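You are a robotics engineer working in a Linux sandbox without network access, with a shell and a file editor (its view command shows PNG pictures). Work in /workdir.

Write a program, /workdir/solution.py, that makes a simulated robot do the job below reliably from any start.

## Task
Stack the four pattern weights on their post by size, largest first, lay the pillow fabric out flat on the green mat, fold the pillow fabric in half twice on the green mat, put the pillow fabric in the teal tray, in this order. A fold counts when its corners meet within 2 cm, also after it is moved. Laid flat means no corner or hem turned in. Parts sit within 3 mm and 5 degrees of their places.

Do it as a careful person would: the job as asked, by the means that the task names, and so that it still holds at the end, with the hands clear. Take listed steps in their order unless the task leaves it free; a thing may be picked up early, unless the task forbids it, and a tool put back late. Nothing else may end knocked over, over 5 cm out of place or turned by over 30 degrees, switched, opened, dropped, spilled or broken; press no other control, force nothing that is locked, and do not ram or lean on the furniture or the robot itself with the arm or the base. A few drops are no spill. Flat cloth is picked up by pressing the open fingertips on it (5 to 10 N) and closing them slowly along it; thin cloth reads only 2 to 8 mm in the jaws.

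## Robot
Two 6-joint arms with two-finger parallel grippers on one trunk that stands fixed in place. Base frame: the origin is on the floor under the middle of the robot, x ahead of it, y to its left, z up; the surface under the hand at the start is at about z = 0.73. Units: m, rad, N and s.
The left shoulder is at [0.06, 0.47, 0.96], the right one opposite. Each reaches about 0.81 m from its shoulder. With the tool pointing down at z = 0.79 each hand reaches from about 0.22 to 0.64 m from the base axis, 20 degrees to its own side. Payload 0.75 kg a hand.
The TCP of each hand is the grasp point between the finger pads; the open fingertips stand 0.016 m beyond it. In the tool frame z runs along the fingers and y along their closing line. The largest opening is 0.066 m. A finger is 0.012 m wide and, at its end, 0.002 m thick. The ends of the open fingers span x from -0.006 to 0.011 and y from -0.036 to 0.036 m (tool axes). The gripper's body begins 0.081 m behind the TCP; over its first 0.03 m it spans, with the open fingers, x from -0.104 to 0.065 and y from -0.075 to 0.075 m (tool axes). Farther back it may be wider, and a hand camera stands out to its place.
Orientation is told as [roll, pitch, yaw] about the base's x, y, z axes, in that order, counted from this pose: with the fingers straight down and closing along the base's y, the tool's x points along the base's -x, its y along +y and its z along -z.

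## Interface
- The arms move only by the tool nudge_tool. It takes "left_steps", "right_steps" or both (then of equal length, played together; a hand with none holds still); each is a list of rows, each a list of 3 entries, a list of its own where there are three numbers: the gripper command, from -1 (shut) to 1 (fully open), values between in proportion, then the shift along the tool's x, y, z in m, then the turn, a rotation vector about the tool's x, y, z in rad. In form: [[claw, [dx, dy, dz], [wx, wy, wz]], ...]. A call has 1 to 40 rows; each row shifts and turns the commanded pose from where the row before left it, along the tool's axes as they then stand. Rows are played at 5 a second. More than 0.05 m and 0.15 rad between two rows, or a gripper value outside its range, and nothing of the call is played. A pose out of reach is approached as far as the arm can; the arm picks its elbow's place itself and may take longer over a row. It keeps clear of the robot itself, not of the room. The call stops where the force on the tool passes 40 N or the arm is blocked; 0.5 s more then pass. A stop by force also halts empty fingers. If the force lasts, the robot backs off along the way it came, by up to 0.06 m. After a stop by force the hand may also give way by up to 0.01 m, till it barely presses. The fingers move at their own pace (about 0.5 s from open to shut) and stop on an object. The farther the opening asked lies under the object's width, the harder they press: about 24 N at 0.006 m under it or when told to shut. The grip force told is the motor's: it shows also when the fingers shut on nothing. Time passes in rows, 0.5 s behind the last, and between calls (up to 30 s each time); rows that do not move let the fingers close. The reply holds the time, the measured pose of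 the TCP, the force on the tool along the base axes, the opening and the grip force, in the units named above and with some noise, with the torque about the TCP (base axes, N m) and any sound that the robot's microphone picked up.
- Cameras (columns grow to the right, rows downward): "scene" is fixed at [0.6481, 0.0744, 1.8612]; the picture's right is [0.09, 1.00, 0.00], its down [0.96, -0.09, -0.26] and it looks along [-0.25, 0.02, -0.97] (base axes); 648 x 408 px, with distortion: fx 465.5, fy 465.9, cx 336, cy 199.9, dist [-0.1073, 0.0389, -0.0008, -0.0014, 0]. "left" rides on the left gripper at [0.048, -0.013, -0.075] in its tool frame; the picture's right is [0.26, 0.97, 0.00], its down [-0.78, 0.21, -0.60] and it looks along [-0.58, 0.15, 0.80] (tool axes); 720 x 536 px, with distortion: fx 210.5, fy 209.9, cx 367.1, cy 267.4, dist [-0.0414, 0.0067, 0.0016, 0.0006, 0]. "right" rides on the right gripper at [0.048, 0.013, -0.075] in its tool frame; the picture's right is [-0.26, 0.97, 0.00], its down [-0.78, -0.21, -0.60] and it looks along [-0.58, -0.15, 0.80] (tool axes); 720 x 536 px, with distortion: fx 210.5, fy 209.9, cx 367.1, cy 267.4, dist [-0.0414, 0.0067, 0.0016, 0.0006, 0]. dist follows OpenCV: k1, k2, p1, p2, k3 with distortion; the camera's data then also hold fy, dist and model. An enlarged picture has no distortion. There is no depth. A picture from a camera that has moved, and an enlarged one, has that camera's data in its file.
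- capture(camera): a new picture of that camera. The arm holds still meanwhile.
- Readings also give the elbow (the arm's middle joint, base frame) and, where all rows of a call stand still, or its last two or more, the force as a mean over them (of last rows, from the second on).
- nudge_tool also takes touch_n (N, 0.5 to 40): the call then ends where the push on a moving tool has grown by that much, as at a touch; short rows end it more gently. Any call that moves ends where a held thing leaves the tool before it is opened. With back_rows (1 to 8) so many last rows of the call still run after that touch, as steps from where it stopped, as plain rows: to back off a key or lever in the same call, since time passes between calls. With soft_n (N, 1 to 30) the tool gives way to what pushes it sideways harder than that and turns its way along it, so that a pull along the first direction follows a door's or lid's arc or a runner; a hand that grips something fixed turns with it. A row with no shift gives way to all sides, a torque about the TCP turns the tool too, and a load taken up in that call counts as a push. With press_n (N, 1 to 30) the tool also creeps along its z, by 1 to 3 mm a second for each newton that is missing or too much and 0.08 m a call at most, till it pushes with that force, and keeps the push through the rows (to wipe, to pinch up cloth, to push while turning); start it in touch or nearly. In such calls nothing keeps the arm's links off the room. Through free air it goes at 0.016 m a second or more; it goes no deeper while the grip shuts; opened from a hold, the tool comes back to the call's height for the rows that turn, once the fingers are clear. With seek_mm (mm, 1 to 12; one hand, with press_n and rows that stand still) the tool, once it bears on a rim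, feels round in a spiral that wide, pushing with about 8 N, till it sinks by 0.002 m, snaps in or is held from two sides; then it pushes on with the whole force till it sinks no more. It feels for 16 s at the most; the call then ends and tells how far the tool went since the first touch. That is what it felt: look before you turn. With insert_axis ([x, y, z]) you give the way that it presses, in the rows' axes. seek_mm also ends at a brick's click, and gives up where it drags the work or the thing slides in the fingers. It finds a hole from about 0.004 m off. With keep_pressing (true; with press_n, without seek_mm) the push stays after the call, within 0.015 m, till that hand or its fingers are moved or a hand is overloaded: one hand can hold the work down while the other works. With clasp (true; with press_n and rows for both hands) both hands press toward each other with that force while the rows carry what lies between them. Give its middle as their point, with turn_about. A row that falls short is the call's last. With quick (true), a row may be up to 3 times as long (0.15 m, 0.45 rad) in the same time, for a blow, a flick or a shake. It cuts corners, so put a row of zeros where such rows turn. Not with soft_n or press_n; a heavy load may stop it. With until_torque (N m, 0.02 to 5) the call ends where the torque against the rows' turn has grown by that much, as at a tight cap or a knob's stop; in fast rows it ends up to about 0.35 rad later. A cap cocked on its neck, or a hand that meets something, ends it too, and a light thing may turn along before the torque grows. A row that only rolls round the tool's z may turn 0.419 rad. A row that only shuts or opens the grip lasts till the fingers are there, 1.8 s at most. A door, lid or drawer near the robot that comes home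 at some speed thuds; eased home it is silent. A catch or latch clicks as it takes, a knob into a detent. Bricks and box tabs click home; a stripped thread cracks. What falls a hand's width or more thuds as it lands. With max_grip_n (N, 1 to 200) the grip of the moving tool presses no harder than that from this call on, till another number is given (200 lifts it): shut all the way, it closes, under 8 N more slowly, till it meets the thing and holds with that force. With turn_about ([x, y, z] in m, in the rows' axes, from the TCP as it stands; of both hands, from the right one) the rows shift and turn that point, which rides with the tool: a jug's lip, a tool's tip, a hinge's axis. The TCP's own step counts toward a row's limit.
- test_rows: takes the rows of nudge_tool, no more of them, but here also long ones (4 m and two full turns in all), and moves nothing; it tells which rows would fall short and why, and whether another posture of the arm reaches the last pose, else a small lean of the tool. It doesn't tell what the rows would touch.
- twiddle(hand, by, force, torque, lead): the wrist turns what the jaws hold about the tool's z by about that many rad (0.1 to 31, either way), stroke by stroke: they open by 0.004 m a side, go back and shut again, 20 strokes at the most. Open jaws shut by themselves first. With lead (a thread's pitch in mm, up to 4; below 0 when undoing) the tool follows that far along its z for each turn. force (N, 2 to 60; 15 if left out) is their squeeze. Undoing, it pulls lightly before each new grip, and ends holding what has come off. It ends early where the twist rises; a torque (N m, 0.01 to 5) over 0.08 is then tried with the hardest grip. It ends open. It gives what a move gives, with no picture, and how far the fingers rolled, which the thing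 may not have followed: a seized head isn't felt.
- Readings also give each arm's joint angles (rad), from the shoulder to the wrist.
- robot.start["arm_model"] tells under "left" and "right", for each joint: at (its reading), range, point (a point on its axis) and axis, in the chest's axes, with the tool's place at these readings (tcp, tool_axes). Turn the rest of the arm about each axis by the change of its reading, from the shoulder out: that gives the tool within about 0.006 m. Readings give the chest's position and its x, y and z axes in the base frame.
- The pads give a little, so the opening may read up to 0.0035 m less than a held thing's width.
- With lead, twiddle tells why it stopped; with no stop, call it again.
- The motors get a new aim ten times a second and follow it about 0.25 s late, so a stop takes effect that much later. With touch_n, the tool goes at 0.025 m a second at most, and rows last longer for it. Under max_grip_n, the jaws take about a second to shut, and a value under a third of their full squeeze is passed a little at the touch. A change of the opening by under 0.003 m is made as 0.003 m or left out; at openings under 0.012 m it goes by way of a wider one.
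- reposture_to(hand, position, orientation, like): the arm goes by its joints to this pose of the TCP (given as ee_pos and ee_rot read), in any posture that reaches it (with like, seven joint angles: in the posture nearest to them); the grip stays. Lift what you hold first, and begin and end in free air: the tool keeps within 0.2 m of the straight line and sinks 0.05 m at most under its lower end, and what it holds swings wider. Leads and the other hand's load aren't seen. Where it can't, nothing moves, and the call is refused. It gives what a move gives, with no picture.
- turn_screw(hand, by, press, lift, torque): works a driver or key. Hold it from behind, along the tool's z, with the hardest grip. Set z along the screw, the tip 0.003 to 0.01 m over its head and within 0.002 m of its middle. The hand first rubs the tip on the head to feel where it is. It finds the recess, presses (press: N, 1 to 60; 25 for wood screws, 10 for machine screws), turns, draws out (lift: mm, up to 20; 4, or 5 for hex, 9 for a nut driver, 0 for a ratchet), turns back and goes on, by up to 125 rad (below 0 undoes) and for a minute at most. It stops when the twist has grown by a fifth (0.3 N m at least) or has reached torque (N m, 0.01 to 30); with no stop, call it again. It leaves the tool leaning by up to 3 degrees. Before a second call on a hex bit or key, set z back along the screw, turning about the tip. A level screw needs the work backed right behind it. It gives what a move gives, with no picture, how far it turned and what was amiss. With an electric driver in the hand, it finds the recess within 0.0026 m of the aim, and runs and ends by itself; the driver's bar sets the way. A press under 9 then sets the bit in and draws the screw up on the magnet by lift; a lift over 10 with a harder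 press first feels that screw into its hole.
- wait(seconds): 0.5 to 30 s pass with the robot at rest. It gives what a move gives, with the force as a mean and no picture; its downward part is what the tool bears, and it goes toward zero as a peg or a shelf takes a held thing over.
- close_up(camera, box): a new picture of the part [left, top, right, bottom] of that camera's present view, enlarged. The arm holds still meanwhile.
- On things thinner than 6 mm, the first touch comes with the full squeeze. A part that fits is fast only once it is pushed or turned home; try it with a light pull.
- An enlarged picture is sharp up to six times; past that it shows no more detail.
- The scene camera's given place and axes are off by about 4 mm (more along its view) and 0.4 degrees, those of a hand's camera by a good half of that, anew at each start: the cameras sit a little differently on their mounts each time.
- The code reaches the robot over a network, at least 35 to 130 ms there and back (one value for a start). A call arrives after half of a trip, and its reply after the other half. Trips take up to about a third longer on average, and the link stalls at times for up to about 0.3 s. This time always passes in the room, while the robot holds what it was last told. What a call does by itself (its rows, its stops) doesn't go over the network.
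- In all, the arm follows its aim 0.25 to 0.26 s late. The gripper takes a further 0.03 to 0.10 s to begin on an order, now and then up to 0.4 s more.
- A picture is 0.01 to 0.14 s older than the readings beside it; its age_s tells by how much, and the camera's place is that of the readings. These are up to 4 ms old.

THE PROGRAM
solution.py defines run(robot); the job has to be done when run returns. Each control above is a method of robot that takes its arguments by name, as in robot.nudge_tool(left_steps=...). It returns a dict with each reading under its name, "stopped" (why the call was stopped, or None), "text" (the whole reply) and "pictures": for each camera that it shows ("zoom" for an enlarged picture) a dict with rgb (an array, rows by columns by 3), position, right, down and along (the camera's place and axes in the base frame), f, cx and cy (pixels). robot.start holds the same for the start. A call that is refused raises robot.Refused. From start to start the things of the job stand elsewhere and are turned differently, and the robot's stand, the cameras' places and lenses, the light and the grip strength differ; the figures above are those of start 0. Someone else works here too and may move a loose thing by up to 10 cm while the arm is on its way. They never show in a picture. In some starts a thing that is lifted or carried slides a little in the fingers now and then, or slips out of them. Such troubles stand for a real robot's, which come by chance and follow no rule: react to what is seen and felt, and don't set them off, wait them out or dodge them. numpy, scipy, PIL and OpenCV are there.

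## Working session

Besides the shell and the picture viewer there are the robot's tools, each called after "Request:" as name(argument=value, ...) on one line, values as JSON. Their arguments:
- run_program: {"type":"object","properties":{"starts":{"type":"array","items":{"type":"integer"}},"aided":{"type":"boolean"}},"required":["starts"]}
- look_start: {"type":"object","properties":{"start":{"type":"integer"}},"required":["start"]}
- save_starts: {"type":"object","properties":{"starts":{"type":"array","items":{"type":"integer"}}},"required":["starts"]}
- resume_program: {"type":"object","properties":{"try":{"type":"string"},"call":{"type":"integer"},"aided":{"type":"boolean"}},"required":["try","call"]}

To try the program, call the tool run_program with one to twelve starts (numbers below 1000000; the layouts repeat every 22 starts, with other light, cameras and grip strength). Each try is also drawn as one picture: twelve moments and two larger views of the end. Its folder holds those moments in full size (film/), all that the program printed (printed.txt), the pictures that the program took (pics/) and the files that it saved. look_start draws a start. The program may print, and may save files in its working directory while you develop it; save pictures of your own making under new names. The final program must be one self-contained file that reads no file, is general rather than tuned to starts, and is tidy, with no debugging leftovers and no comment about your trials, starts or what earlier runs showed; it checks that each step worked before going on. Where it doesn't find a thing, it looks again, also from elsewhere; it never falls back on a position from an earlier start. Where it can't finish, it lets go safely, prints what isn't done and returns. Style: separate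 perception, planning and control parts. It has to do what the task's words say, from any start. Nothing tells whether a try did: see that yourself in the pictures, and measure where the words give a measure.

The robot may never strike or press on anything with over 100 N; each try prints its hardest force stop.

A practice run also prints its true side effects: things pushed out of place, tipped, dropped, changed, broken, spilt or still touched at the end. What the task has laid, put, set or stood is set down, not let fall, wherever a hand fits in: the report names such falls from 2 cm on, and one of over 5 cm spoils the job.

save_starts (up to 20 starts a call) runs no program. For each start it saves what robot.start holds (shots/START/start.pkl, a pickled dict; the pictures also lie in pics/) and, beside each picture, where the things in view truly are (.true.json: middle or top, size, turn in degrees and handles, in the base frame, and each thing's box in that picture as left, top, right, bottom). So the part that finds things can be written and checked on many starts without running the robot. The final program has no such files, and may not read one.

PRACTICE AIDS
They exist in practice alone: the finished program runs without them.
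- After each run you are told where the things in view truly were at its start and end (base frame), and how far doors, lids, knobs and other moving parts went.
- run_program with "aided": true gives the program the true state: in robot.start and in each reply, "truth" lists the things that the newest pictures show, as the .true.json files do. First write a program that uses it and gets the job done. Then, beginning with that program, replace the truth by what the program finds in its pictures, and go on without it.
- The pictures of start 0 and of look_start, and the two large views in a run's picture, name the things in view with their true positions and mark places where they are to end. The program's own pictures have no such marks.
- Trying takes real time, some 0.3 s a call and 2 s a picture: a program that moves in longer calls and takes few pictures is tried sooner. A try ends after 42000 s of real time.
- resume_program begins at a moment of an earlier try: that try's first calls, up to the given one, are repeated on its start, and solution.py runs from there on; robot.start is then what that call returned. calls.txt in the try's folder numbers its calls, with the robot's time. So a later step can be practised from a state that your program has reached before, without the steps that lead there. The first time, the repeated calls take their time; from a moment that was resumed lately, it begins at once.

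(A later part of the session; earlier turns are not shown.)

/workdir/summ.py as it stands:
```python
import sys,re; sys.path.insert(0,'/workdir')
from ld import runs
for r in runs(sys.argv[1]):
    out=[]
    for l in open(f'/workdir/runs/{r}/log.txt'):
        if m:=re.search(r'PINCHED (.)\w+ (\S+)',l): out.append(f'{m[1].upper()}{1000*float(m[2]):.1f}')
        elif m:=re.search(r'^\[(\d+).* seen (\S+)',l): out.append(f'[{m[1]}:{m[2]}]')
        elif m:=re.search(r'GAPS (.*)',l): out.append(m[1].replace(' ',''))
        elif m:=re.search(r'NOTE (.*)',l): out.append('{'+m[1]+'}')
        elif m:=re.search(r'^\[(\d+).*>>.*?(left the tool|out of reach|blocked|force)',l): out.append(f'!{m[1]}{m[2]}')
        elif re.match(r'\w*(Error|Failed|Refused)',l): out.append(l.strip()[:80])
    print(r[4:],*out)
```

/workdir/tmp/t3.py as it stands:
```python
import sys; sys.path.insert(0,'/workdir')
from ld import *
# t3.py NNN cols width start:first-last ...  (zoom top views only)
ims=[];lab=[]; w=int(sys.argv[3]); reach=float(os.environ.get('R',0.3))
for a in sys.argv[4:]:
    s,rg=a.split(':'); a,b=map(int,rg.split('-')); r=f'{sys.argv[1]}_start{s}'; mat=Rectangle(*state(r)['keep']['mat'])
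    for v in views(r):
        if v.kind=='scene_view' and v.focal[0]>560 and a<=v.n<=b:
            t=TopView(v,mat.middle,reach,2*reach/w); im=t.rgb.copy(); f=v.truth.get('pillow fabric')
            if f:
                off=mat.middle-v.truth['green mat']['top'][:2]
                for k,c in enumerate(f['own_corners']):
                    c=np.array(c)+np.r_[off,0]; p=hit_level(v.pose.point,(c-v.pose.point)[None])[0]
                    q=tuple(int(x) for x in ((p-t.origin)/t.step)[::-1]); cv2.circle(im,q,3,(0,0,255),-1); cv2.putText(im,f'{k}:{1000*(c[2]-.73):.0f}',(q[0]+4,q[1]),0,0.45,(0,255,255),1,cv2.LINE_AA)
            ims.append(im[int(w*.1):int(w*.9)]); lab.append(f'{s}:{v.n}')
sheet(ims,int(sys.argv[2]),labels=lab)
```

Request:
run_program(starts=[0,1,2,3,4,5,8,7,10,13,16,18], aided=true)

```text
start 0: the program ran to its end; ended at 377 s after 252 calls; force stops 0; side effects: none; picture: runs/027_start0/film.png
truly, at the start (base frame, m): weight post middle [0.554, -0.252, 0.772], turned 93.0 degrees; large pattern weight middle [0.424, -0.294, 0.744], turned -69.0 degrees; medium pattern weight middle [0.313, -0.263, 0.744], turned -69.0 degrees; small pattern weight middle [0.332, -0.328, 0.744], turned -79.0 degrees; tiny pattern weight middle [0.396, -0.222, 0.744], turned -69.0 degrees; pillow fabric middle [0.685, 0.479, 0.753], its own corners [[0.739, 0.59, 0.745], [0.573, 0.54, 0.739], [0.615, 0.371, 0.739], [0.809, 0.431, 0.747]], 27% lying open; green mat top [0.475, 0.075, 0.73], turned 90.0 degrees; fabric tray top [0.39, 0.48, 0.734], turned -93.0 degrees; pattern weight tray middle [0.369, -0.283, 0.736], turned -69.0 degrees; teal tray middle [0.39, 0.48, 0.75], turned -93.0 degrees
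truly, at the end (base frame, m): weight post middle [0.554, -0.252, 0.772], turned 93.0 degrees; large pattern weight middle [0.424, -0.294, 0.744], turned -69.0 degrees; medium pattern weight middle [0.313, -0.263, 0.744], turned -69.0 degrees; small pattern weight middle [0.332, -0.328, 0.744], turned -79.0 degrees; tiny pattern weight middle [0.396, -0.222, 0.744], turned -69.0 degrees; pillow fabric middle [0.471, 0.077, 0.731], its own corners [[0.313, -0.15, 0.731], [0.327, 0.262, 0.731], [0.617, 0.3, 0.732], [0.609, -0.112, 0.73]], 99% lying open; green mat top [0.475, 0.075, 0.73], turned 90.0 degrees; fabric tray top [0.39, 0.48, 0.734], turned -93.0 degrees; pattern weight tray middle [0.369, -0.283, 0.736], turned -69.0 degrees; teal tray middle [0.39, 0.48, 0.75], turned -93.0 degrees
Traceback (most recent call last):
  File "solution.py", line 1731, in run
    try: main(spy)
         ~~~~^^^^^
  File "solution.py", line 1777, in main
    seen=spread_out(rig,table,tried); log('NOTE FLAT',round(Spy.t))
  File "solution.py", line 1586, in spread_out
    if Spy.t > KEEP.get('limit', 1e9): raise StepFailed('time')  #dev
                                       ^^^^^^^^^^^^^^^^^^^^^^^^
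<run_path>.StepFailed: time

start 1: the program ran to its end; ended at 333 s after 224 calls; force stops 0; side effects: none; picture: runs/027_start1/film.png
truly, at the start (base frame, m): weight post middle [0.565, -0.33, 0.772], turned -36.0 degrees; large pattern weight middle [0.407, -0.416, 0.744], turned -94.0 degrees; medium pattern weight middle [0.318, -0.342, 0.744], turned -94.0 degrees; small pattern weight middle [0.332, -0.428, 0.744], turned -92.0 degrees; tiny pattern weight middle [0.412, -0.339, 0.744], turned -94.0 degrees; pillow fabric middle [0.647, 0.384, 0.753], its own corners [[0.761, 0.43, 0.745], [0.605, 0.505, 0.739], [0.523, 0.352, 0.739], [0.706, 0.266, 0.747]], 28% lying open; green mat top [0.475, -0.025, 0.73], turned 90.0 degrees; fabric tray top [0.37, 0.328, 0.734], turned -85.0 degrees; pattern weight tray middle [0.362, -0.383, 0.736], turned -94.0 degrees; teal tray middle [0.37, 0.328, 0.75], turned -85.0 degrees
truly, at the end (base frame, m): weight post middle [0.565, -0.33, 0.772], turned -36.0 degrees; large pattern weight middle [0.407, -0.416, 0.744], turned -94.0 degrees; medium pattern weight middle [0.318, -0.342, 0.744], turned -94.0 degrees; small pattern weight middle [0.332, -0.428, 0.744], turned -92.0 degrees; tiny pattern weight middle [0.412, -0.339, 0.744], turned -94.0 degrees; pillow fabric middle [0.456, -0.092, 0.733], its own corners [[0.295, 0.096, 0.731], [0.354, -0.279, 0.731], [0.598, -0.311, 0.746], [0.598, 0.115, 0.744]], 92% lying open; green mat top [0.475, -0.025, 0.73], turned 90.0 degrees; fabric tray top [0.37, 0.328, 0.734], turned -85.0 degrees; teal tray middle [0.37, 0.328, 0.75], turned -85.0 degrees; pattern weight tray middle [0.362, -0.383, 0.736], turned -94.0 degrees
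Traceback (most recent call last):
  File "solution.py", line 1731, in run
    try: main(spy)
         ~~~~^^^^^
  File "solution.py", line 1777, in main
    seen=spread_out(rig,table,tried); log('NOTE FLAT',round(Spy.t))
  File "solution.py", line 1586, in spread_out
    if Spy.t > KEEP.get('limit', 1e9): raise StepFailed('time')  #dev
                                       ^^^^^^^^^^^^^^^^^^^^^^^^
<run_path>.StepFailed: time

start 2: the program ran to its end; ended at 365 s after 233 calls; force stops 0; side effects: none; picture: runs/027_start2/film.png
truly, at the start (base frame, m): weight post middle [0.533, -0.404, 0.772], turned 109.0 degrees; large pattern weight middle [0.398, -0.451, 0.744], turned -98.0 degrees; medium pattern weight middle [0.315, -0.371, 0.744], turned -98.0 degrees; small pattern weight middle [0.305, -0.449, 0.744], turned -98.0 degrees; tiny pattern weight middle [0.409, -0.375, 0.744], turned -98.0 degrees; pillow fabric middle [0.696, 0.342, 0.753], its own corners [[0.748, 0.454, 0.745], [0.583, 0.402, 0.739], [0.628, 0.234, 0.739], [0.82, 0.296, 0.747]], 27% lying open; green mat top [0.475, -0.025, 0.73], turned 90.0 degrees; fabric tray top [0.383, 0.321, 0.734], turned -81.0 degrees; pattern weight tray middle [0.356, -0.415, 0.736], turned -98.0 degrees; teal tray middle [0.383, 0.321, 0.75], turned -81.0 degrees
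truly, at the end (base frame, m): weight post middle [0.533, -0.404, 0.772], turned 109.0 degrees; large pattern weight middle [0.398, -0.451, 0.744], turned -98.0 degrees; medium pattern weight middle [0.315, -0.371, 0.744], turned -98.0 degrees; small pattern weight middle [0.305, -0.449, 0.744], turned -98.0 degrees; tiny pattern weight middle [0.409, -0.375, 0.744], turned -98.0 degrees; pillow fabric middle [0.453, -0.047, 0.737], its own corners [[0.383, -0.277, 0.733], [0.547, 0.054, 0.749], [0.33, 0.167, 0.731], [0.502, -0.034, 0.76]], 41% lying open; green mat top [0.475, -0.025, 0.73], turned 90.0 degrees; fabric tray top [0.384, 0.345, 0.734], turned -78.0 degrees; teal tray middle [0.384, 0.345, 0.75], turned -78.0 degrees; pattern weight tray middle [0.356, -0.415, 0.736], turned -98.0 degrees
Traceback (most recent call last):
  File "solution.py", line 1731, in run
    try: main(spy)
         ~~~~^^^^^
  File "solution.py", line 1777, in main
    seen=spread_out(rig,table,tried); log('NOTE FLAT',round(Spy.t))
  File "solution.py", line 1586, in spread_out
    if Spy.t > KEEP.get('limit', 1e9): raise StepFailed('time')  #dev
                                       ^^^^^^^^^^^^^^^^^^^^^^^^
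<run_path>.StepFailed: time

start 3: the program ran to its end; ended at 367 s after 240 calls; force stops 0; side effects: none; picture: runs/027_start3/film.png
truly, at the start (base frame, m): weight post middle [0.569, -0.28, 0.772], turned -178.0 degrees; large pattern weight middle [0.437, -0.342, 0.744], turned -105.0 degrees; medium pattern weight middle [0.365, -0.253, 0.744], turned -105.0 degrees; small pattern weight middle [0.331, -0.317, 0.744], turned -63.0 degrees; tiny pattern weight middle [0.457, -0.268, 0.744], turned -105.0 degrees; pillow fabric middle [0.679, 0.483, 0.753], its own corners [[0.743, 0.588, 0.745], [0.573, 0.554, 0.739], [0.599, 0.382, 0.739], [0.798, 0.424, 0.747]], 28% lying open; green mat top [0.475, 0.075, 0.73], turned 90.0 degrees; fabric tray top [0.384, 0.413, 0.734], turned -91.0 degrees; teal tray middle [0.384, 0.413, 0.75], turned -91.0 degrees; pattern weight tray middle [0.399, -0.301, 0.736], turned -105.0 degrees; remnant basket middle [0.681, 0.48, 0.76], turned -80.0 degrees
truly, at the end (base frame, m): weight post middle [0.569, -0.28, 0.772], turned -178.0 degrees; large pattern weight middle [0.437, -0.342, 0.744], turned -105.0 degrees; medium pattern weight middle [0.365, -0.253, 0.744], turned -105.0 degrees; small pattern weight middle [0.331, -0.317, 0.744], turned -63.0 degrees; tiny pattern weight middle [0.457, -0.268, 0.744], turned -105.0 degrees; pillow fabric middle [0.422, 0.052, 0.738], its own corners [[0.316, -0.181, 0.731], [0.512, 0.047, 0.732], [0.302, 0.246, 0.736], [0.565, -0.014, 0.749]], 40% lying open; green mat top [0.475, 0.075, 0.73], turned 90.0 degrees; fabric tray top [0.384, 0.413, 0.734], turned -91.0 degrees; pattern weight tray middle [0.399, -0.301, 0.736], turned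 -105.0 degrees; teal tray middle [0.384, 0.413, 0.75], turned -91.0 degrees
Traceback (most recent call last):
  File "solution.py", line 1731, in run
    try: main(spy)
         ~~~~^^^^^
  File "solution.py", line 1777, in main
    seen=spread_out(rig,table,tried); log('NOTE FLAT',round(Spy.t))
  File "solution.py", line 1586, in spread_out
    if Spy.t > KEEP.get('limit', 1e9): raise StepFailed('time')  #dev
                                       ^^^^^^^^^^^^^^^^^^^^^^^^
<run_path>.StepFailed: time

start 4: the program ran to its end; ended at 400 s after 267 calls; force stops 0; side effects: none; picture: runs/027_start4/film.png
truly, at the start (base frame, m): weight post middle [0.562, -0.352, 0.772], turned 2.0 degrees; large pattern weight middle [0.422, -0.427, 0.744], turned 68.0 degrees; medium pattern weight middle [0.327, -0.363, 0.744], turned -77.0 degrees; small pattern weight middle [0.344, -0.439, 0.744], turned -77.0 degrees; tiny pattern weight middle [0.415, -0.334, 0.744], turned -77.0 degrees; pillow fabric middle [0.63, 0.399, 0.753], its own corners [[0.716, 0.488, 0.745], [0.543, 0.493, 0.739], [0.53, 0.319, 0.739], [0.733, 0.315, 0.747]], 27% lying open; green mat top [0.475, -0.025, 0.73], turned 90.0 degrees; fabric tray top [0.368, 0.356, 0.734], turned -88.0 degrees; teal tray middle [0.368, 0.356, 0.75], turned -88.0 degrees; pattern weight tray middle [0.38, -0.39, 0.736], turned -77.0 degrees
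truly, at the end (base frame, m): weight post middle [0.562, -0.352, 0.772], turned 2.0 degrees; large pattern weight middle [0.422, -0.427, 0.744], turned 68.0 degrees; medium pattern weight middle [0.327, -0.363, 0.744], turned -77.0 degrees; small pattern weight middle [0.344, -0.439, 0.744], turned -77.0 degrees; tiny pattern weight middle [0.415, -0.334, 0.744], turned -77.0 degrees; pillow fabric middle [0.466, -0.045, 0.731], its own corners [[0.332, -0.288, 0.731], [0.305, 0.142, 0.731], [0.593, 0.176, 0.738], [0.624, -0.222, 0.731]], 99% lying open; green mat top [0.475, -0.025, 0.73], turned 90.0 degrees; fabric tray top [0.368, 0.356, 0.734], turned -88.0 degrees; teal tray middle [0.368, 0.356, 0.75], turned -88.0 degrees; pattern weight tray middle [0.38, -0.39, 0.736], turned -77.0 degrees
Traceback (most recent call last):
  File "solution.py", line 1731, in run
    try: main(spy)
         ~~~~^^^^^
  File "solution.py", line 1777, in main
    seen=spread_out(rig,table,tried); log('NOTE FLAT',round(Spy.t))
  File "solution.py", line 1586, in spread_out
    if Spy.t > KEEP.get('limit', 1e9): raise StepFailed('time')  #dev
                                       ^^^^^^^^^^^^^^^^^^^^^^^^
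<run_path>.StepFailed: time

start 5: the program ran to its end; ended at 434 s after 296 calls; force stops 0; side effects: none; picture: runs/027_start5/film.png
truly, at the start (base frame, m): weight post middle [0.574, -0.277, 0.772], turned -60.0 degrees; large pattern weight middle [0.427, -0.377, 0.744], turned -82.0 degrees; medium pattern weight middle [0.344, -0.328, 0.744], turned -149.0 degrees; small pattern weight middle [0.337, -0.4, 0.744], turned -82.0 degrees; tiny pattern weight middle [0.419, -0.289, 0.744], turned 31.0 degrees; pillow fabric middle [0.681, 0.433, 0.753], its own corners [[0.752, 0.534, 0.745], [0.58, 0.512, 0.739], [0.595, 0.338, 0.739], [0.795, 0.366, 0.747]], 27% lying open; green mat top [0.475, 0.025, 0.73], turned 90.0 degrees; fabric tray top [0.385, 0.411, 0.734], turned -86.0 degrees; pattern weight tray middle [0.377, -0.354, 0.736], turned -82.0 degrees
truly, at the end (base frame, m): weight post middle [0.574, -0.277, 0.772], turned -60.0 degrees; large pattern weight middle [0.427, -0.377, 0.744], turned -82.0 degrees; medium pattern weight middle [0.344, -0.328, 0.744], turned -149.0 degrees; small pattern weight middle [0.337, -0.4, 0.744], turned -82.0 degrees; tiny pattern weight middle [0.419, -0.289, 0.744], turned 31.0 degrees; pillow fabric middle [0.481, 0.008, 0.739], its own corners [[0.348, 0.226, 0.731], [0.629, -0.077, 0.744], [0.361, -0.198, 0.732], [0.565, 0.094, 0.731]], 46% lying open; green mat top [0.475, 0.025, 0.73], turned 90.0 degrees; fabric tray top [0.385, 0.411, 0.734], turned -86.0 degrees; pattern weight tray middle [0.377, -0.354, 0.736], turned -82.0 degrees; teal tray middle [0.385, 0.411, 0.75], turned -86.0 degrees
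Traceback (most recent call last):
  File "solution.py", line 1731, in run
    try: main(spy)
         ~~~~^^^^^
  File "solution.py", line 1777, in main
    seen=spread_out(rig,table,tried); log('NOTE FLAT',round(Spy.t))
  File "solution.py", line 1586, in spread_out
    if Spy.t > KEEP.get('limit', 1e9): raise StepFailed('time')  #dev
                                       ^^^^^^^^^^^^^^^^^^^^^^^^
<run_path>.StepFailed: time

start 8: the program ran to its end; ended at 351 s after 236 calls; force stops 0; side effects: none; picture: runs/027_start8/film.png
truly, at the start (base frame, m): weight post middle [0.56, -0.364, 0.772], turned -36.0 degrees; large pattern weight middle [0.422, -0.431, 0.744], turned -90.0 degrees; medium pattern weight middle [0.329, -0.364, 0.744], turned -90.0 degrees; small pattern weight middle [0.329, -0.442, 0.744], turned -90.0 degrees; tiny pattern weight middle [0.407, -0.353, 0.744], turned -172.0 degrees; pillow fabric middle [0.647, 0.311, 0.753], its own corners [[0.718, 0.412, 0.745], [0.546, 0.39, 0.739], [0.56, 0.217, 0.739], [0.761, 0.244, 0.747]], 28% lying open; green mat top [0.475, -0.025, 0.73], turned 90.0 degrees; fabric tray top [0.398, 0.363, 0.734], turned -87.0 degrees; pattern weight tray middle [0.375, -0.401, 0.736], turned -90.0 degrees
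truly, at the end (base frame, m): weight post middle [0.56, -0.364, 0.772], turned -36.0 degrees; large pattern weight middle [0.422, -0.431, 0.744], turned -90.0 degrees; medium pattern weight middle [0.329, -0.364, 0.744], turned -90.0 degrees; small pattern weight middle [0.329, -0.442, 0.744], turned -90.0 degrees; tiny pattern weight middle [0.407, -0.353, 0.744], turned -172.0 degrees; pillow fabric middle [0.413, -0.062, 0.734], its own corners [[0.311, 0.138, 0.731], [0.336, -0.236, 0.731], [0.511, -0.272, 0.731], [0.473, 0.152, 0.731]], 75% lying open; green mat top [0.475, -0.025, 0.73], turned 90.0 degrees; fabric tray top [0.398, 0.363, 0.734], turned -87.0 degrees; teal tray middle [0.398, 0.363, 0.75], turned -87.0 degrees; pattern weight tray middle [0.375, -0.401, 0.736], turned -90.0 degrees
Traceback (most recent call last):
  File "solution.py", line 1731, in run
    try: main(spy)
         ~~~~^^^^^
  File "solution.py", line 1777, in main
    seen=spread_out(rig,table,tried); log('NOTE FLAT',round(Spy.t))
  File "solution.py", line 1586, in spread_out
    if Spy.t > KEEP.get('limit', 1e9): raise StepFailed('time')  #dev
                                       ^^^^^^^^^^^^^^^^^^^^^^^^
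<run_path>.StepFailed: time

start 7: the program ran to its end; ended at 424 s after 277 calls; force stops 0; side effects: none; picture: runs/027_start7/film.png
truly, at the start (base frame, m): weight post middle [0.573, -0.366, 0.772], turned 131.0 degrees; large pattern weight middle [0.403, -0.447, 0.744], turned -94.0 degrees; medium pattern weight middle [0.324, -0.37, 0.744], turned 111.0 degrees; small pattern weight middle [0.325, -0.443, 0.744], turned 1.0 degrees; tiny pattern weight middle [0.408, -0.371, 0.744], turned -94.0 degrees; pillow fabric middle [0.65, 0.318, 0.753], its own corners [[0.746, 0.395, 0.745], [0.574, 0.422, 0.739], [0.54, 0.251, 0.739], [0.741, 0.222, 0.747]], 27% lying open; green mat top [0.475, -0.025, 0.73], turned 90.0 degrees; fabric tray top [0.394, 0.366, 0.734], turned -94.0 degrees; pattern weight tray middle [0.358, -0.414, 0.736], turned -94.0 degrees; teal tray middle [0.394, 0.366, 0.75], turned -94.0 degrees; remnant basket middle [0.65, 0.315, 0.76], turned -100.0 degrees
truly, at the end (base frame, m): weight post middle [0.573, -0.366, 0.772], turned 131.0 degrees; large pattern weight middle [0.403, -0.447, 0.744], turned -94.0 degrees; medium pattern weight middle [0.324, -0.37, 0.744], turned 111.0 degrees; small pattern weight middle [0.325, -0.443, 0.744], turned 1.0 degrees; tiny pattern weight middle [0.408, -0.371, 0.744], turned -94.0 degrees; pillow fabric middle [0.531, -0.221, 0.744], its own corners [[0.314, -0.246, 0.734], [0.483, -0.212, 0.739], [0.485, -0.177, 0.73], [0.509, -0.161, 0.731]], 23% lying open; green mat top [0.475, -0.025, 0.73], turned 90.0 degrees; fabric tray top [0.394, 0.366, 0.734], turned -94.0 degrees; teal tray middle [0.394, 0.366, 0.75], turned -94.0 degrees; pattern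 weight tray middle [0.358, -0.414, 0.736], turned -94.0 degrees
Traceback (most recent call last):
  File "solution.py", line 1731, in run
    try: main(spy)
         ~~~~^^^^^
  File "solution.py", line 1777, in main
    seen=spread_out(rig,table,tried); log('NOTE FLAT',round(Spy.t))
  File "solution.py", line 1586, in spread_out
    if Spy.t > KEEP.get('limit', 1e9): raise StepFailed('time')  #dev
                                       ^^^^^^^^^^^^^^^^^^^^^^^^
<run_path>.StepFailed: time

start 10: the program ran to its end; ended at 356 s after 244 calls; force stops 0; side effects: none; picture: runs/027_start10/film.png
truly, at the start (base frame, m): weight post middle [0.583, -0.274, 0.772], turned 79.0 degrees; large pattern weight middle [0.467, -0.388, 0.744], turned -84.0 degrees; medium pattern weight middle [0.367, -0.329, 0.744], turned -84.0 degrees; small pattern weight middle [0.375, -0.407, 0.744], turned -84.0 degrees; tiny pattern weight middle [0.477, -0.314, 0.744], turned 145.0 degrees; pillow fabric middle [0.664, 0.413, 0.753], its own corners [[0.736, 0.513, 0.745], [0.564, 0.493, 0.739], [0.577, 0.319, 0.739], [0.778, 0.345, 0.747]], 27% lying open; green mat top [0.525, 0.025, 0.73], turned 90.0 degrees; fabric tray top [0.407, 0.382, 0.734], turned -88.0 degrees; teal tray middle [0.407, 0.382, 0.75], turned -88.0 degrees; pattern weight tray middle [0.417, -0.363, 0.736], turned -84.0 degrees
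truly, at the end (base frame, m): weight post middle [0.583, -0.274, 0.772], turned 79.0 degrees; large pattern weight middle [0.467, -0.388, 0.744], turned -84.0 degrees; medium pattern weight middle [0.367, -0.329, 0.744], turned -84.0 degrees; small pattern weight middle [0.375, -0.407, 0.744], turned -84.0 degrees; tiny pattern weight middle [0.477, -0.314, 0.744], turned 145.0 degrees; pillow fabric middle [0.506, 0.009, 0.733], its own corners [[0.667, 0.232, 0.731], [0.61, -0.176, 0.731], [0.359, -0.204, 0.732], [0.36, 0.219, 0.731]], 94% lying open; green mat top [0.525, 0.025, 0.73], turned 90.0 degrees; fabric tray top [0.407, 0.382, 0.734], turned -88.0 degrees; teal tray middle [0.407, 0.382, 0.75], turned -88.0 degrees; pattern weight tray middle [0.417, -0.363, 0.736], turned -84.0 degrees
Traceback (most recent call last):
  File "solution.py", line 1731, in run
    try: main(spy)
         ~~~~^^^^^
  File "solution.py", line 1777, in main
    seen=spread_out(rig,table,tried); log('NOTE FLAT',round(Spy.t))
  File "solution.py", line 1586, in spread_out
    if Spy.t > KEEP.get('limit', 1e9): raise StepFailed('time')  #dev
                                       ^^^^^^^^^^^^^^^^^^^^^^^^
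<run_path>.StepFailed: time

start 13: the program ran to its end; ended at 406 s after 276 calls; force stops 0; side effects: none; picture: runs/027_start13/film.png
truly, at the start (base frame, m): weight post middle [0.573, -0.384, 0.772], turned 38.0 degrees; large pattern weight middle [0.407, -0.437, 0.744], turned -86.0 degrees; medium pattern weight middle [0.309, -0.376, 0.744], turned -86.0 degrees; small pattern weight middle [0.315, -0.454, 0.744], turned -86.0 degrees; tiny pattern weight middle [0.401, -0.36, 0.744], turned -86.0 degrees; pillow fabric middle [0.607, 0.377, 0.753], its own corners [[0.681, 0.475, 0.745], [0.509, 0.459, 0.739], [0.518, 0.285, 0.739], [0.719, 0.306, 0.747]], 27% lying open; green mat top [0.475, -0.025, 0.73], turned 90.0 degrees; fabric tray top [0.357, 0.369, 0.734], turned -91.0 degrees; teal tray middle [0.357, 0.369, 0.75], turned -91.0 degrees; pattern weight tray middle [0.358, -0.41, 0.736], turned -86.0 degrees
truly, at the end (base frame, m): weight post middle [0.573, -0.384, 0.772], turned 38.0 degrees; large pattern weight middle [0.407, -0.437, 0.744], turned -86.0 degrees; medium pattern weight middle [0.309, -0.376, 0.744], turned -86.0 degrees; small pattern weight middle [0.315, -0.454, 0.744], turned -86.0 degrees; tiny pattern weight middle [0.401, -0.36, 0.744], turned -86.0 degrees; pillow fabric middle [0.482, -0.052, 0.732], its own corners [[0.323, -0.279, 0.733], [0.342, 0.144, 0.73], [0.621, 0.107, 0.731], [0.635, -0.262, 0.731]], 98% lying open; green mat top [0.475, -0.025, 0.73], turned 90.0 degrees; fabric tray top [0.357, 0.369, 0.734], turned -91.0 degrees; teal tray middle [0.357, 0.369, 0.75], turned -91.0 degrees; pattern weight tray middle [0.358, -0.41, 0.736], turned -86.0 degrees
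Traceback (most recent call last):
  File "solution.py", line 1731, in run
    try: main(spy)
         ~~~~^^^^^
  File "solution.py", line 1777, in main
    seen=spread_out(rig,table,tried); log('NOTE FLAT',round(Spy.t))
  File "solution.py", line 1586, in spread_out
    if Spy.t > KEEP.get('limit', 1e9): raise StepFailed('time')  #dev
                                       ^^^^^^^^^^^^^^^^^^^^^^^^
<run_path>.StepFailed: time

start 16: the program ran to its end; ended at 404 s after 269 calls; force stops 0; side effects: none; picture: runs/027_start16/film.png
truly, at the start (base frame, m): weight post middle [0.544, -0.306, 0.772], turned 114.0 degrees; large pattern weight middle [0.413, -0.442, 0.744], turned -95.0 degrees; medium pattern weight middle [0.327, -0.365, 0.744], turned -95.0 degrees; small pattern weight middle [0.32, -0.443, 0.744], turned -95.0 degrees; tiny pattern weight middle [0.398, -0.353, 0.744], turned 51.0 degrees; pillow fabric middle [0.684, 0.364, 0.753], its own corners [[0.747, 0.47, 0.745], [0.577, 0.434, 0.739], [0.606, 0.262, 0.739], [0.804, 0.306, 0.747]], 27% lying open; green mat top [0.475, -0.025, 0.73], turned 90.0 degrees; fabric tray top [0.37, 0.356, 0.734], turned -90.0 degrees; teal tray middle [0.37, 0.356, 0.75], turned -90.0 degrees; pattern weight tray middle [0.369, -0.407, 0.736], turned -95.0 degrees
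truly, at the end (base frame, m): weight post middle [0.463, -0.271, 0.772], turned 115.0 degrees; large pattern weight middle [0.413, -0.442, 0.744], turned -95.0 degrees; medium pattern weight middle [0.327, -0.365, 0.744], turned -95.0 degrees; small pattern weight middle [0.32, -0.443, 0.744], turned -95.0 degrees; tiny pattern weight middle [0.398, -0.353, 0.744], turned 51.0 degrees; pillow fabric middle [0.418, 0.039, 0.748], its own corners [[0.466, 0.146, 0.764], [0.407, -0.189, 0.739], [0.439, 0.027, 0.731], [0.382, 0.154, 0.731]], 31% lying open; green mat top [0.475, -0.025, 0.73], turned 90.0 degrees; fabric tray top [0.37, 0.356, 0.734], turned -90.0 degrees; pattern weight tray middle [0.369, -0.407, 0.736], turned -95.0 degrees; teal tray middle [0.37, 0.356, 0.75], turned -90.0 degrees

start 18: the program ran to its end; ended at 365 s after 224 calls; force stops 0; side effects: none; picture: runs/027_start18/film.png
truly, at the start (base frame, m): weight post middle [0.583, -0.378, 0.772], turned -35.0 degrees; large pattern weight middle [0.452, -0.415, 0.744], turned -93.0 degrees; medium pattern weight middle [0.366, -0.35, 0.744], turned 42.0 degrees; small pattern weight middle [0.359, -0.421, 0.744], turned -93.0 degrees; tiny pattern weight middle [0.456, -0.338, 0.744], turned -93.0 degrees; pillow fabric middle [0.634, 0.409, 0.753], its own corners [[0.729, 0.487, 0.745], [0.557, 0.511, 0.739], [0.525, 0.34, 0.739], [0.726, 0.314, 0.747]], 27% lying open; green mat top [0.475, -0.025, 0.73], turned 90.0 degrees; fabric tray top [0.378, 0.379, 0.734], turned -94.0 degrees; pattern weight tray middle [0.407, -0.383, 0.736], turned -93.0 degrees
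truly, at the end (base frame, m): weight post middle [0.583, -0.378, 0.772], turned -35.0 degrees; large pattern weight middle [0.452, -0.415, 0.744], turned -93.0 degrees; medium pattern weight middle [0.366, -0.35, 0.744], turned 42.0 degrees; small pattern weight middle [0.359, -0.421, 0.744], turned -93.0 degrees; tiny pattern weight middle [0.456, -0.338, 0.744], turned -93.0 degrees; pillow fabric middle [0.457, -0.067, 0.732], its own corners [[0.305, 0.165, 0.731], [0.302, -0.264, 0.733], [0.591, -0.297, 0.731], [0.611, 0.135, 0.731]], 98% lying open; green mat top [0.475, -0.025, 0.73], turned 90.0 degrees; fabric tray top [0.378, 0.379, 0.734], turned -94.0 degrees; teal tray middle [0.378, 0.379, 0.75], turned -94.0 degrees; pattern weight tray middle [0.407, -0.383, 0.736], turned -93.0 degrees
Traceback (most recent call last):
  File "solution.py", line 1731, in run
    try: main(spy)
         ~~~~^^^^^
  File "solution.py", line 1777, in main
    seen=spread_out(rig,table,tried); log('NOTE FLAT',round(Spy.t))
  File "solution.py", line 1586, in spread_out
    if Spy.t > KEEP.get('limit', 1e9): raise StepFailed('time')  #dev
                                       ^^^^^^^^^^^^^^^^^^^^^^^^
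<run_path>.StepFailed: time
```

```bash
cd /workdir && python3 summ.py '027*' | sed 's/ !\([0-9]*\)left the tool//g; s/, /,/g'; R=0.32 python3 tmp/t3.py 027 8 240 0:60-260 4:60-270 13:60-280 18:60-230
```

```text
start0 [39:0.0309] [173,174,203,173,251,260] {[117,117,92,75] 20 -263} L3.4 {tip [321,271,142,191][3,3,3]} R1.6 [72:0.0536] {l1:365 r0:31 0.371 c1:1} L2.0 [86:0.1215] {dis 0.0 c3:2 c2:2} [95:0.1309] [402,309,439,298,532,504] {[94,100,97,105] 16 33} {relay 1} R5.2 L2.0 [117:0.1234] {dis 0.0 c0:1 c1:2} [127:0.1338] [436,311,367,293,541,457] {[99,140,91,107] 4 10} {relay -1} R2.3 L2.2 [147:0.1264] {dis 0.36 c3:16 c2:3} [152:0.127] {dis 0.4 c3:16 c2:2} [158:0.1272] {dis 0.48 c3:15 c2:2} [168:0.1353] [413,299,419,293,540,479] {[94,142,96,138] 12 31} {relay 1} R2.3 L2.0 [193:0.1175] {dis 0.33 c0:1 c1:15} [197:0.1176] {dis 0.27 c0:0 c1:16} [201:0.1178] {dis 0.34 c0:0 c1:16} !208out of reach [215:0.1336] [417,299,402,294,542,466] {[90,138,98,137] 10 8} {relay -1} R2.3 L2.3 [235:0.1265] {dis 0.36 c3:13 c2:2} [239:0.1269] {dis 0.36 c3:13 c2:2} [243:0.1269] {dis 0.42 c3:13 c2:2} [252:0.1344] [412,292,412,298,543,468] {[94,137,100,142] 10 35} {FLAT',round(Spy.t))}
start1 [39:0.0373] [173,173,202,172,250,259] {[35,109,78,116] 18 -272} L2.7 {tip [261,307,202,119][-2,1,1]} R1.7 [71:0.0539] {l0:386 r1:14 0.329 c0:2} L2.4 [86:0.1167] {dis 0.16 c2:2 c3:1} [90:0.1089] {dis 0.69 c2:65 c3:1} [94:0.1078] {dis 0.8 c2:65 c3:1} [102:0.1129] [354,272,294,296,384,470] {[98,128,125,114] 14 19} {relay -1} R2.0 L2.4 [126:0.1069] {dis 0.75 c2:67 c3:1} [133:0.1065] {dis 0.75 c2:66 c3:2} [140:0.1059] {dis 0.78 c2:67 c3:1} [151:0.1146] [402,260,292,308,418,468] {[93,123,128,102] 10 -18} {relay -1} R3.4 L2.4 [172:0.1053] {dis 0.68 c2:67 c3:2} [180:0.1185] {dis 0.43 c2:23 c3:1} [187:0.1198] {dis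 0.26 c2:58 c3:2} [200:0.1279] [379,246,426,303,507,463] {[105,102,127,114] 8 -52} {relay 1} {MISHAP a tip of the fabric is out of reach} [204:0.1292] [379,246,426,303,507,463] {[103,102,125,112] 8 -89} {relay 1} {MISHAP a tip of the fabric is out of reach} [208:0.1291] [379,246,426,303,507,463] {[104,103,127,110] 8 -84} {relay 1} {MISHAP a tip of the fabric is out of reach} [212:0.1279] [379,246,426,303,507,463] {[107,100,128,112] 8 -52} {relay 1} {MISHAP a tip of the fabric is out of reach} [216:0.1291] [379,246,426,303,507,463] {[107,101,128,112] 8 -92} {relay 1} {MISHAP a tip of the fabric is out of reach} [220:0.1291] [379,246,426,303,507,463] {[105,101,127,111] 8 -84} {relay 1} {MISHAP a tip of the fabric is out of reach} [224:0.1292] [379,246,426,303,507,463] {[102,106,127,110] 8 -89} {FLAT',round(Spy.t))}
start2 [39:0.0354] [173,173,201,173,250,259] {[117,104,96,76] 15 -234} L1.4 {tip [525,531,532,522]None} {tip [527,533,534,524][-176,9,92]} R0.0 {tip [526,532,533,523]None} {MISHAP no corner of the fabric hangs free} [92:0.0358] [173,173,204,173,252,259] {[135,106,100,72] 16 -233} L2.4 {tip [355,127,118,339][1,-7,0]} R2.0 [123:0.0355] {l1:443 r0:89 0.364 c1:10} L2.4 [136:0.0486] {dis 3.59 c0:96 c3:42} [140:0.0438] {dis 2.65 c0:15 c3:86} [144:0.0442] {dis 3.15 c0:19 c3:81} [154:0.0481] [345,135,163,75,232,287] {[127,131,149,108] 22 -26} L2.4 {tip [334,68,153,326][-6,16,9]} R2.0 [186:0.0384] {l3:463 r0:26 0.240 c3:26} L2.7 [204:0.0614] {l2:360 r0:25 0.391 c2:4} L2.0 [215:0.0438] {dis 2.6 c0:134 c1:16} [219:0.0451] {dis 2.29 c0:98 c1:15} [223:0.0452] {dis 2.31 c0:99 c1:15} [233:0.0529] [369,245,266,271,447,99] {[83,163,147,82] 42 11} {FLAT',round(Spy.t))}
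start3 [39:0.0333] [173,173,203,172,251,259] {[141,100,93,84] 17 -271} L3.2 {tip [209,273,196,138][-9,2,4]} R0.0 {tip [218,272,189,143][-1,0,1]} R1.5 [85:0.034] {l0:389 r1:20 0.335 c0:4} L2.5 [97:0.1189] {dis 0.0 c2:2 c3:0} [106:0.1306] [413,301,434,304,532,508] {[96,93,102,89] 20 4} {relay -1} R2.2 L2.5 [126:0.033] {dis 3.51 c2:49 c0:88} [130:0.0315] {dis 2.4 c2:3 c0:104} [134:0.0319] {dis 2.45 c2:2 c0:105} [143:0.0406] [235,271,122,96,115,154] {[162,109,97,168] 12 -25} R2.7 {tip [49,316,391,185][12,10,15]} L1.5 [176:0.0424] {l2:32 r0:476 0.234 c1:2} R2.5 [194:0.0668] {l2:33 r0:451 0.271 c3:38} R3.0 [211:0.035] {l2:33 r0:462 0.322 c0:5} R2.0 [224:0.0402] {dis 2.92 c3:12 c1:144} [228:0.0417] {dis 3.72 c3:12 c1:55} [232:0.0419] {dis 3.77 c3:21 c1:53} [240:0.052] [300,289,370,300,427,82] {[82,146,170,108] 79 8} {FLAT',round(Spy.t))}
start4 [39:0.0369] [173,174,203,173,251,260] {[141,132,88,71] 21 -267} L2.9 {tip [271,258,162,140][-2,3,2]} R2.2 [71:0.048] {l1:379 r0:21 0.334 c1:3} L2.2 [86:0.1165] {dis 0.0 c3:2 c2:6} [95:0.1289] [400,267,433,299,518,488] {[87,104,107,134] 18 -2} {relay 1} R2.2 L2.5 [119:0.1155] {dis 0.39 c0:2 c1:13} [123:0.1171] {dis 0.36 c0:2 c1:15} [127:0.1174] {dis 0.05 c0:2 c1:2} [138:0.1308] [437,307,362,304,542,457] {[88,114,90,119] 5 14} {relay -1} R3.2 L2.5 [161:0.1253] {dis 0.0 c3:2 c2:3} [170:0.1323] [410,295,435,307,537,499] {[85,97,91,151] 9 2} {relay 1} R2.2 L2.2 [199:0.1189] {dis 0.61 c0:3 c1:14} [203:0.1201] {dis 0.69 c0:2 c1:10} [207:0.1196] {dis 0.65 c0:2 c1:14} [220:0.1328] [430,293,389,298,528,480] {[91,138,105,152] 4 5} {relay 1} R2.5 L2.5 [247:0.1208] {dis 0.63 c0:2 c1:13} [251:0.122] {dis 0.73 c0:1 c1:10} [255:0.1213] {dis 0.72 c0:1 c1:12} [267:0.1344] [430,290,399,299,532,484] {[91,135,113,157] 4 -3} {FLAT',round(Spy.t))}
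start5 [39:0.0353] [173,174,202,173,251,260] {[102,112,100,75] 14 -257} L2.9 {tip [267,261,159,123][-3,0,1]} R0.0 {tip [276,266,154,137][-2,-4,2]} R1.8 [86:0.045] {l2:426 r0:19 0.239 c1:2} L2.5 [102:0.0606] {MISHAP the fabric shows no long hem} [111:0.052] [353,80,236,183,419,175] {[68,172,93,101] 9 36} L3.6 {tip [367,166,13,305][-3,1,3]} R1.4 [143:0.0512] {MISHAP the fabric shows no long hem} [152:0.0378] [319,134,230,199,421,123] {[103,146,172,100] 4 14} L2.2 {tip [516,533,547,549]None} {tip [516,533,547,549]None} {tip [516,533,547,549]None} {MISHAP no corner of the fabric hangs free} [177:0.0388] [320,147,239,199,427,124] {[106,137,99,157] 1 16} L1.1 {tip [514,534,545,546]None} {tip [514,534,545,546]None} {tip [514,534,545,546]None} {MISHAP no corner of the fabric hangs free} [202:0.0388] [322,143,238,201,419,124] {[100,140,104,139] 3 15} L1.8 {tip [513,534,545,546]None} {tip [513,534,545,546]None} {tip [513,534,545,546]None} {MISHAP no corner of the fabric hangs free} [227:0.0398] [324,157,251,202,428,125] {[98,104,97,136] 0 17} L2.5 {tip [220,46,255,9][8,-2,4]} R1.4 [261:0.0317] {l0:443 r2:26 0.347 c0:5} L2.2 [278:0.0451] {dis 2.33 c1:3 c3:67} [282:0.0472] {dis 2.37 c1:3 c3:30} [286:0.0478] {dis 2.27 c1:3 c3:31} [296:0.0586] [413,294,356,253,424,183] {[101,136,133,108] 105 36} {FLAT',round(Spy.t))}
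start7 [39:0.0357] [174,174,203,173,251,260] {[107,118,104,79] 15 -189} L2.5 {tip [288,309,203,162][-3,-3,3]} R0.0 {tip [296,307,196,171][9,-3,0]} R0.0 {tip [288,305,203,158][-3,-1,2]} R0.9 {MISHAP no corner of the fabric hangs free} [105:0.0341] [83,31,125,112,111,103] {[118,139,135,141] 15 24} L1.7 {tip [546,547,539,546]None} {tip [546,547,539,546]None} {tip [546,547,539,546]None} {MISHAP no corner of the fabric hangs free} [131:0.0345] [70,29,126,99,95,102] {[115,120,134,150] 16 23} L1.5 {tip [545,547,538,546]None} {tip [545,547,538,546]None} {tip [545,547,538,546]None} {MISHAP no corner of the fabric hangs free} [156:0.0348] [70,29,125,99,95,102] {[115,126,136,143] 16 23} L2.5 {tip [468,208,-2,413][61,38,4]} R0.0 {tip [486,205,27,412][-3,2,3]} R1.3 [205:0.0498] {MISHAP the fabric shows no long hem} [214:0.0459] [292,150,226,159,385,152] {[111,94,156,140] 21 17} L2.1 {tip [435,145,60,390][-6,-6,1]} R1.7 [248:0.0324] {l1:477 r0:24 0.357 c1:5} L3.0 [260:0.0293] {dis 3.8 c2:143 c2:30} [264:0.0283] {dis 3.64 c1:164 c3:132} [268:0.0283] {dis 3.24 c1:158 c3:164} [277:0.0305] [172,36,28,212,184,57] {[88,129,113,148] 16 -10} {FLAT',round(Spy.t))}
start8 [39:0.036] [173,173,202,173,251,260] {[91,104,122,79] 19 -181} L7.6 {tip [240,312,206,112][-3,-3,3]} R1.4 [72:0.0541] {l0:405 r1:22 0.362 c0:1} L2.5 [86:0.1004] {dis 0.0 c2:30 c3:29} [94:0.1128] [407,243,428,230,492,467] {[93,108,106,89] 23 10} {relay 1} R3.2 L4.1 [120:0.0855] {dis 0.0 c1:23 c0:2} [131:0.1055] [428,215,432,210,507,451] {[114,93,100,79] 6 23} {relay -1} R2.8 L2.3 [151:0.0911] {dis 0.0 c2:31 c3:39} [159:0.1063] [387,220,426,210,486,430] {[113,96,104,97] 16 -9} {relay 1} R4.4 L1.8 [184:0.0834] {dis 0.02 c1:11 c0:28} [188:0.0827] {dis 0.06 c1:10 c0:28} [192:0.0828] {dis 0.0 c1:11 c0:27} [204:0.0992] [422,200,423,148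,462,450] {[98,102,114,97] 15 14} {relay -1} R4.1 L2.3 [228:0.0873] {dis 0.0 c2:29 c3:31} [236:0.1014] [374,178,425,162,456,411] {[121,101,107,100] 9 7} {FLAT',round(Spy.t))}
start10 [39:0.0337] [173,174,202,173,250,260] {[141,97,93,76] 17 -239} L2.5 {tip [267,320,208,131][6,0,1]} R3.9 [71:0.037] {l0:453 r1:42 0.280 c0:63} L2.1 [91:0.0361] {l3:426 r1:41 0.324 c3:3} L2.5 [107:0.0542] {dis 2.11 c2:2 c0:4} [111:0.0544] {dis 1.22 c1:86 c0:3} [115:0.0533] {dis 1.19 c1:123 c0:3} [128:0.0643] [409,279,265,305,131,397] {[105,176,93,88] 49 32} L2.3 {tip [618,618,615,618]None} {tip [626,626,623,626]None} {tip [620,620,617,620]None} {MISHAP no corner of the fabric hangs free} [177:0.0644] [410,279,267,309,132,398] {[105,178,93,87] 49 32} L2.3 {tip [-9,366,491,268][1,3,15]} R1.7 [214:0.0498] {l3:411 r2:32 0.347 c3:3} L2.3 [226:0.1117] {dis 0.34 c1:20 c0:2} [230:0.114] {dis 0.26 c1:22 c0:2} [234:0.114] {dis 0.22 c1:24 c0:3} [244:0.1285] [411,252,423,307,533,467] {[103,124,101,94] 10 29} {FLAT',round(Spy.t))}
start13 [39:0.0364] [172,174,202,173,250,259] {[125,121,98,41] 24 -249} L2.7 {tip [335,265,182,195][-2,2,2]} R1.9 [72:0.0518] {l1:381 r0:19 0.354 c1:3} L2.2 [86:0.1219] {dis 0.0 c3:2 c2:3} [96:0.1339] [418,293,437,301,542,498] {[100,98,94,138] 9 34} {relay 1} R2.1 L2.2 [126:0.119] {dis 0.36 c0:1 c1:13} [130:0.1231] {dis 0.08 c0:2 c1:1} [134:0.1235] {dis 0.07 c0:2 c1:2} [145:0.1315] [434,295,360,304,484,507] {[101,101,116,123] 3 7} {relay -1} R2.5 L2.3 [169:0.1246] {dis 0.0 c3:2 c2:2} [178:0.1355] [419,292,429,312,540,500] {[87,103,107,146] 8 32} {relay 1} R2.1 L2.0 [206:0.1229] {dis 0.48 c0:3 c1:13} [210:0.1226] {dis 0.38 c0:2 c1:14} [214:0.1227] {dis 0.43 c0:2 c1:14} [228:0.1342] [422,294,418,313,536,500] {[88,97,92,140] 6 22} {relay 1} R2.2 L2.2 [253:0.1238] {dis 0.41 c0:2 c1:15}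 [258:0.1235] {dis 0.49 c0:2 c1:13} [264:0.1236] {dis 0.37 c0:2 c1:14} [276:0.1329] [423,281,369,312,487,500] {[90,96,108,138] 5 6} {FLAT',round(Spy.t))}
start16 [39:0.0358] [173,174,202,173,251,260] {[106,114,101,79] 14 -244} L3.2 {tip [266,302,192,140][2,-1,2]} R2.2 [71:0.0466] {l0:390 r1:23 0.343 c0:14} L2.2 [83:0.1189] {dis 0.0 c2:3 c3:1} [92:0.1306] [391,305,437,302,515,511] {[86,99,97,102] 10 16} {relay 1} R2.3 L2.4 [121:0.1237] {dis 0.0 c1:3 c0:1} [135:0.1358] [435,310,430,308,536,527] {[95,94,89,102] 8 16} {FLAT 186} R2.5 L2.2 [159:0.071] {dis 0.0 c2:2 c3:1} {out [-2,2]} {mv[[-5,-1],[0,0]]} [171:0.0681] {mv[[-8,-3],[3,0]]} {F1[[7,8,4],[-14,-11,22]]} R2.2 [185:0.0449] {right beyond 0.039 inset 0.059 swing 0.01} {up[[70,133,214],[-25,-13,10]]} {MISHAP the strip has not followed the hand} [196:0.0553] [309,150,213,57,160,360] {[103,131,166,94] 3 25} L2.4 {tip [156,434,402,58][-8,-4,1]} R1.6 [229:0.0634] {l0:458 r1:15 0.271 c2:2} L2.4 [245:0.0688] {l3:361 r1:14 0.304 c0:94} L4.2 [264:0.029] {MISHAP the fabric shows no long hem}
start18 [39:0.0343] [173,173,202,173,251,259] {[133,133,101,90] 16 -281} L2.6 {tip [275,263,178,158][23,129,14]} R1.9 [70:0.0356] {l0:386 r1:19 0.323 c0:2} L2.2 [87:0.1186] {dis 0.41 c2:2 c3:2} [91:0.1154] {dis 0.39 c2:28 c3:3} [95:0.1159] {dis 0.39 c2:19 c3:1} [104:0.1315] [418,265,424,303,504,511] {[90,118,140,103] 11 12} {relay -1} R2.6 L2.2 [125:0.12] {dis 0.41 c2:2 c3:1} [129:0.1196] {dis 0.33 c2:2 c3:2} [133:0.1201] {dis 0.31 c2:1 c3:1} [142:0.1325] [418,290,432,305,533,504] {[109,97,135,89] 9 -2} {relay -1} R2.2 L2.2 [165:0.1208] {dis 0.39 c2:1 c3:2} [169:0.1209] {dis 0.38 c2:0 c3:2} [173:0.1208] {dis 0.35 c2:1 c3:1} [183:0.1338] [429,288,432,307,542,503] {[104,94,139,93] 8 -12} {relay -1} R2.2 L2.2 [206:0.1199] {dis 0.34 c2:2 c3:1} [210:0.12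] {dis 0.34 c2:1 c3:2} [214:0.1199] {dis 0.35 c2:1 c3:1} [224:0.1339] [429,290,432,307,543,504] {[112,95,136,93] 9 -13} {FLAT',round(Spy.t))}
```

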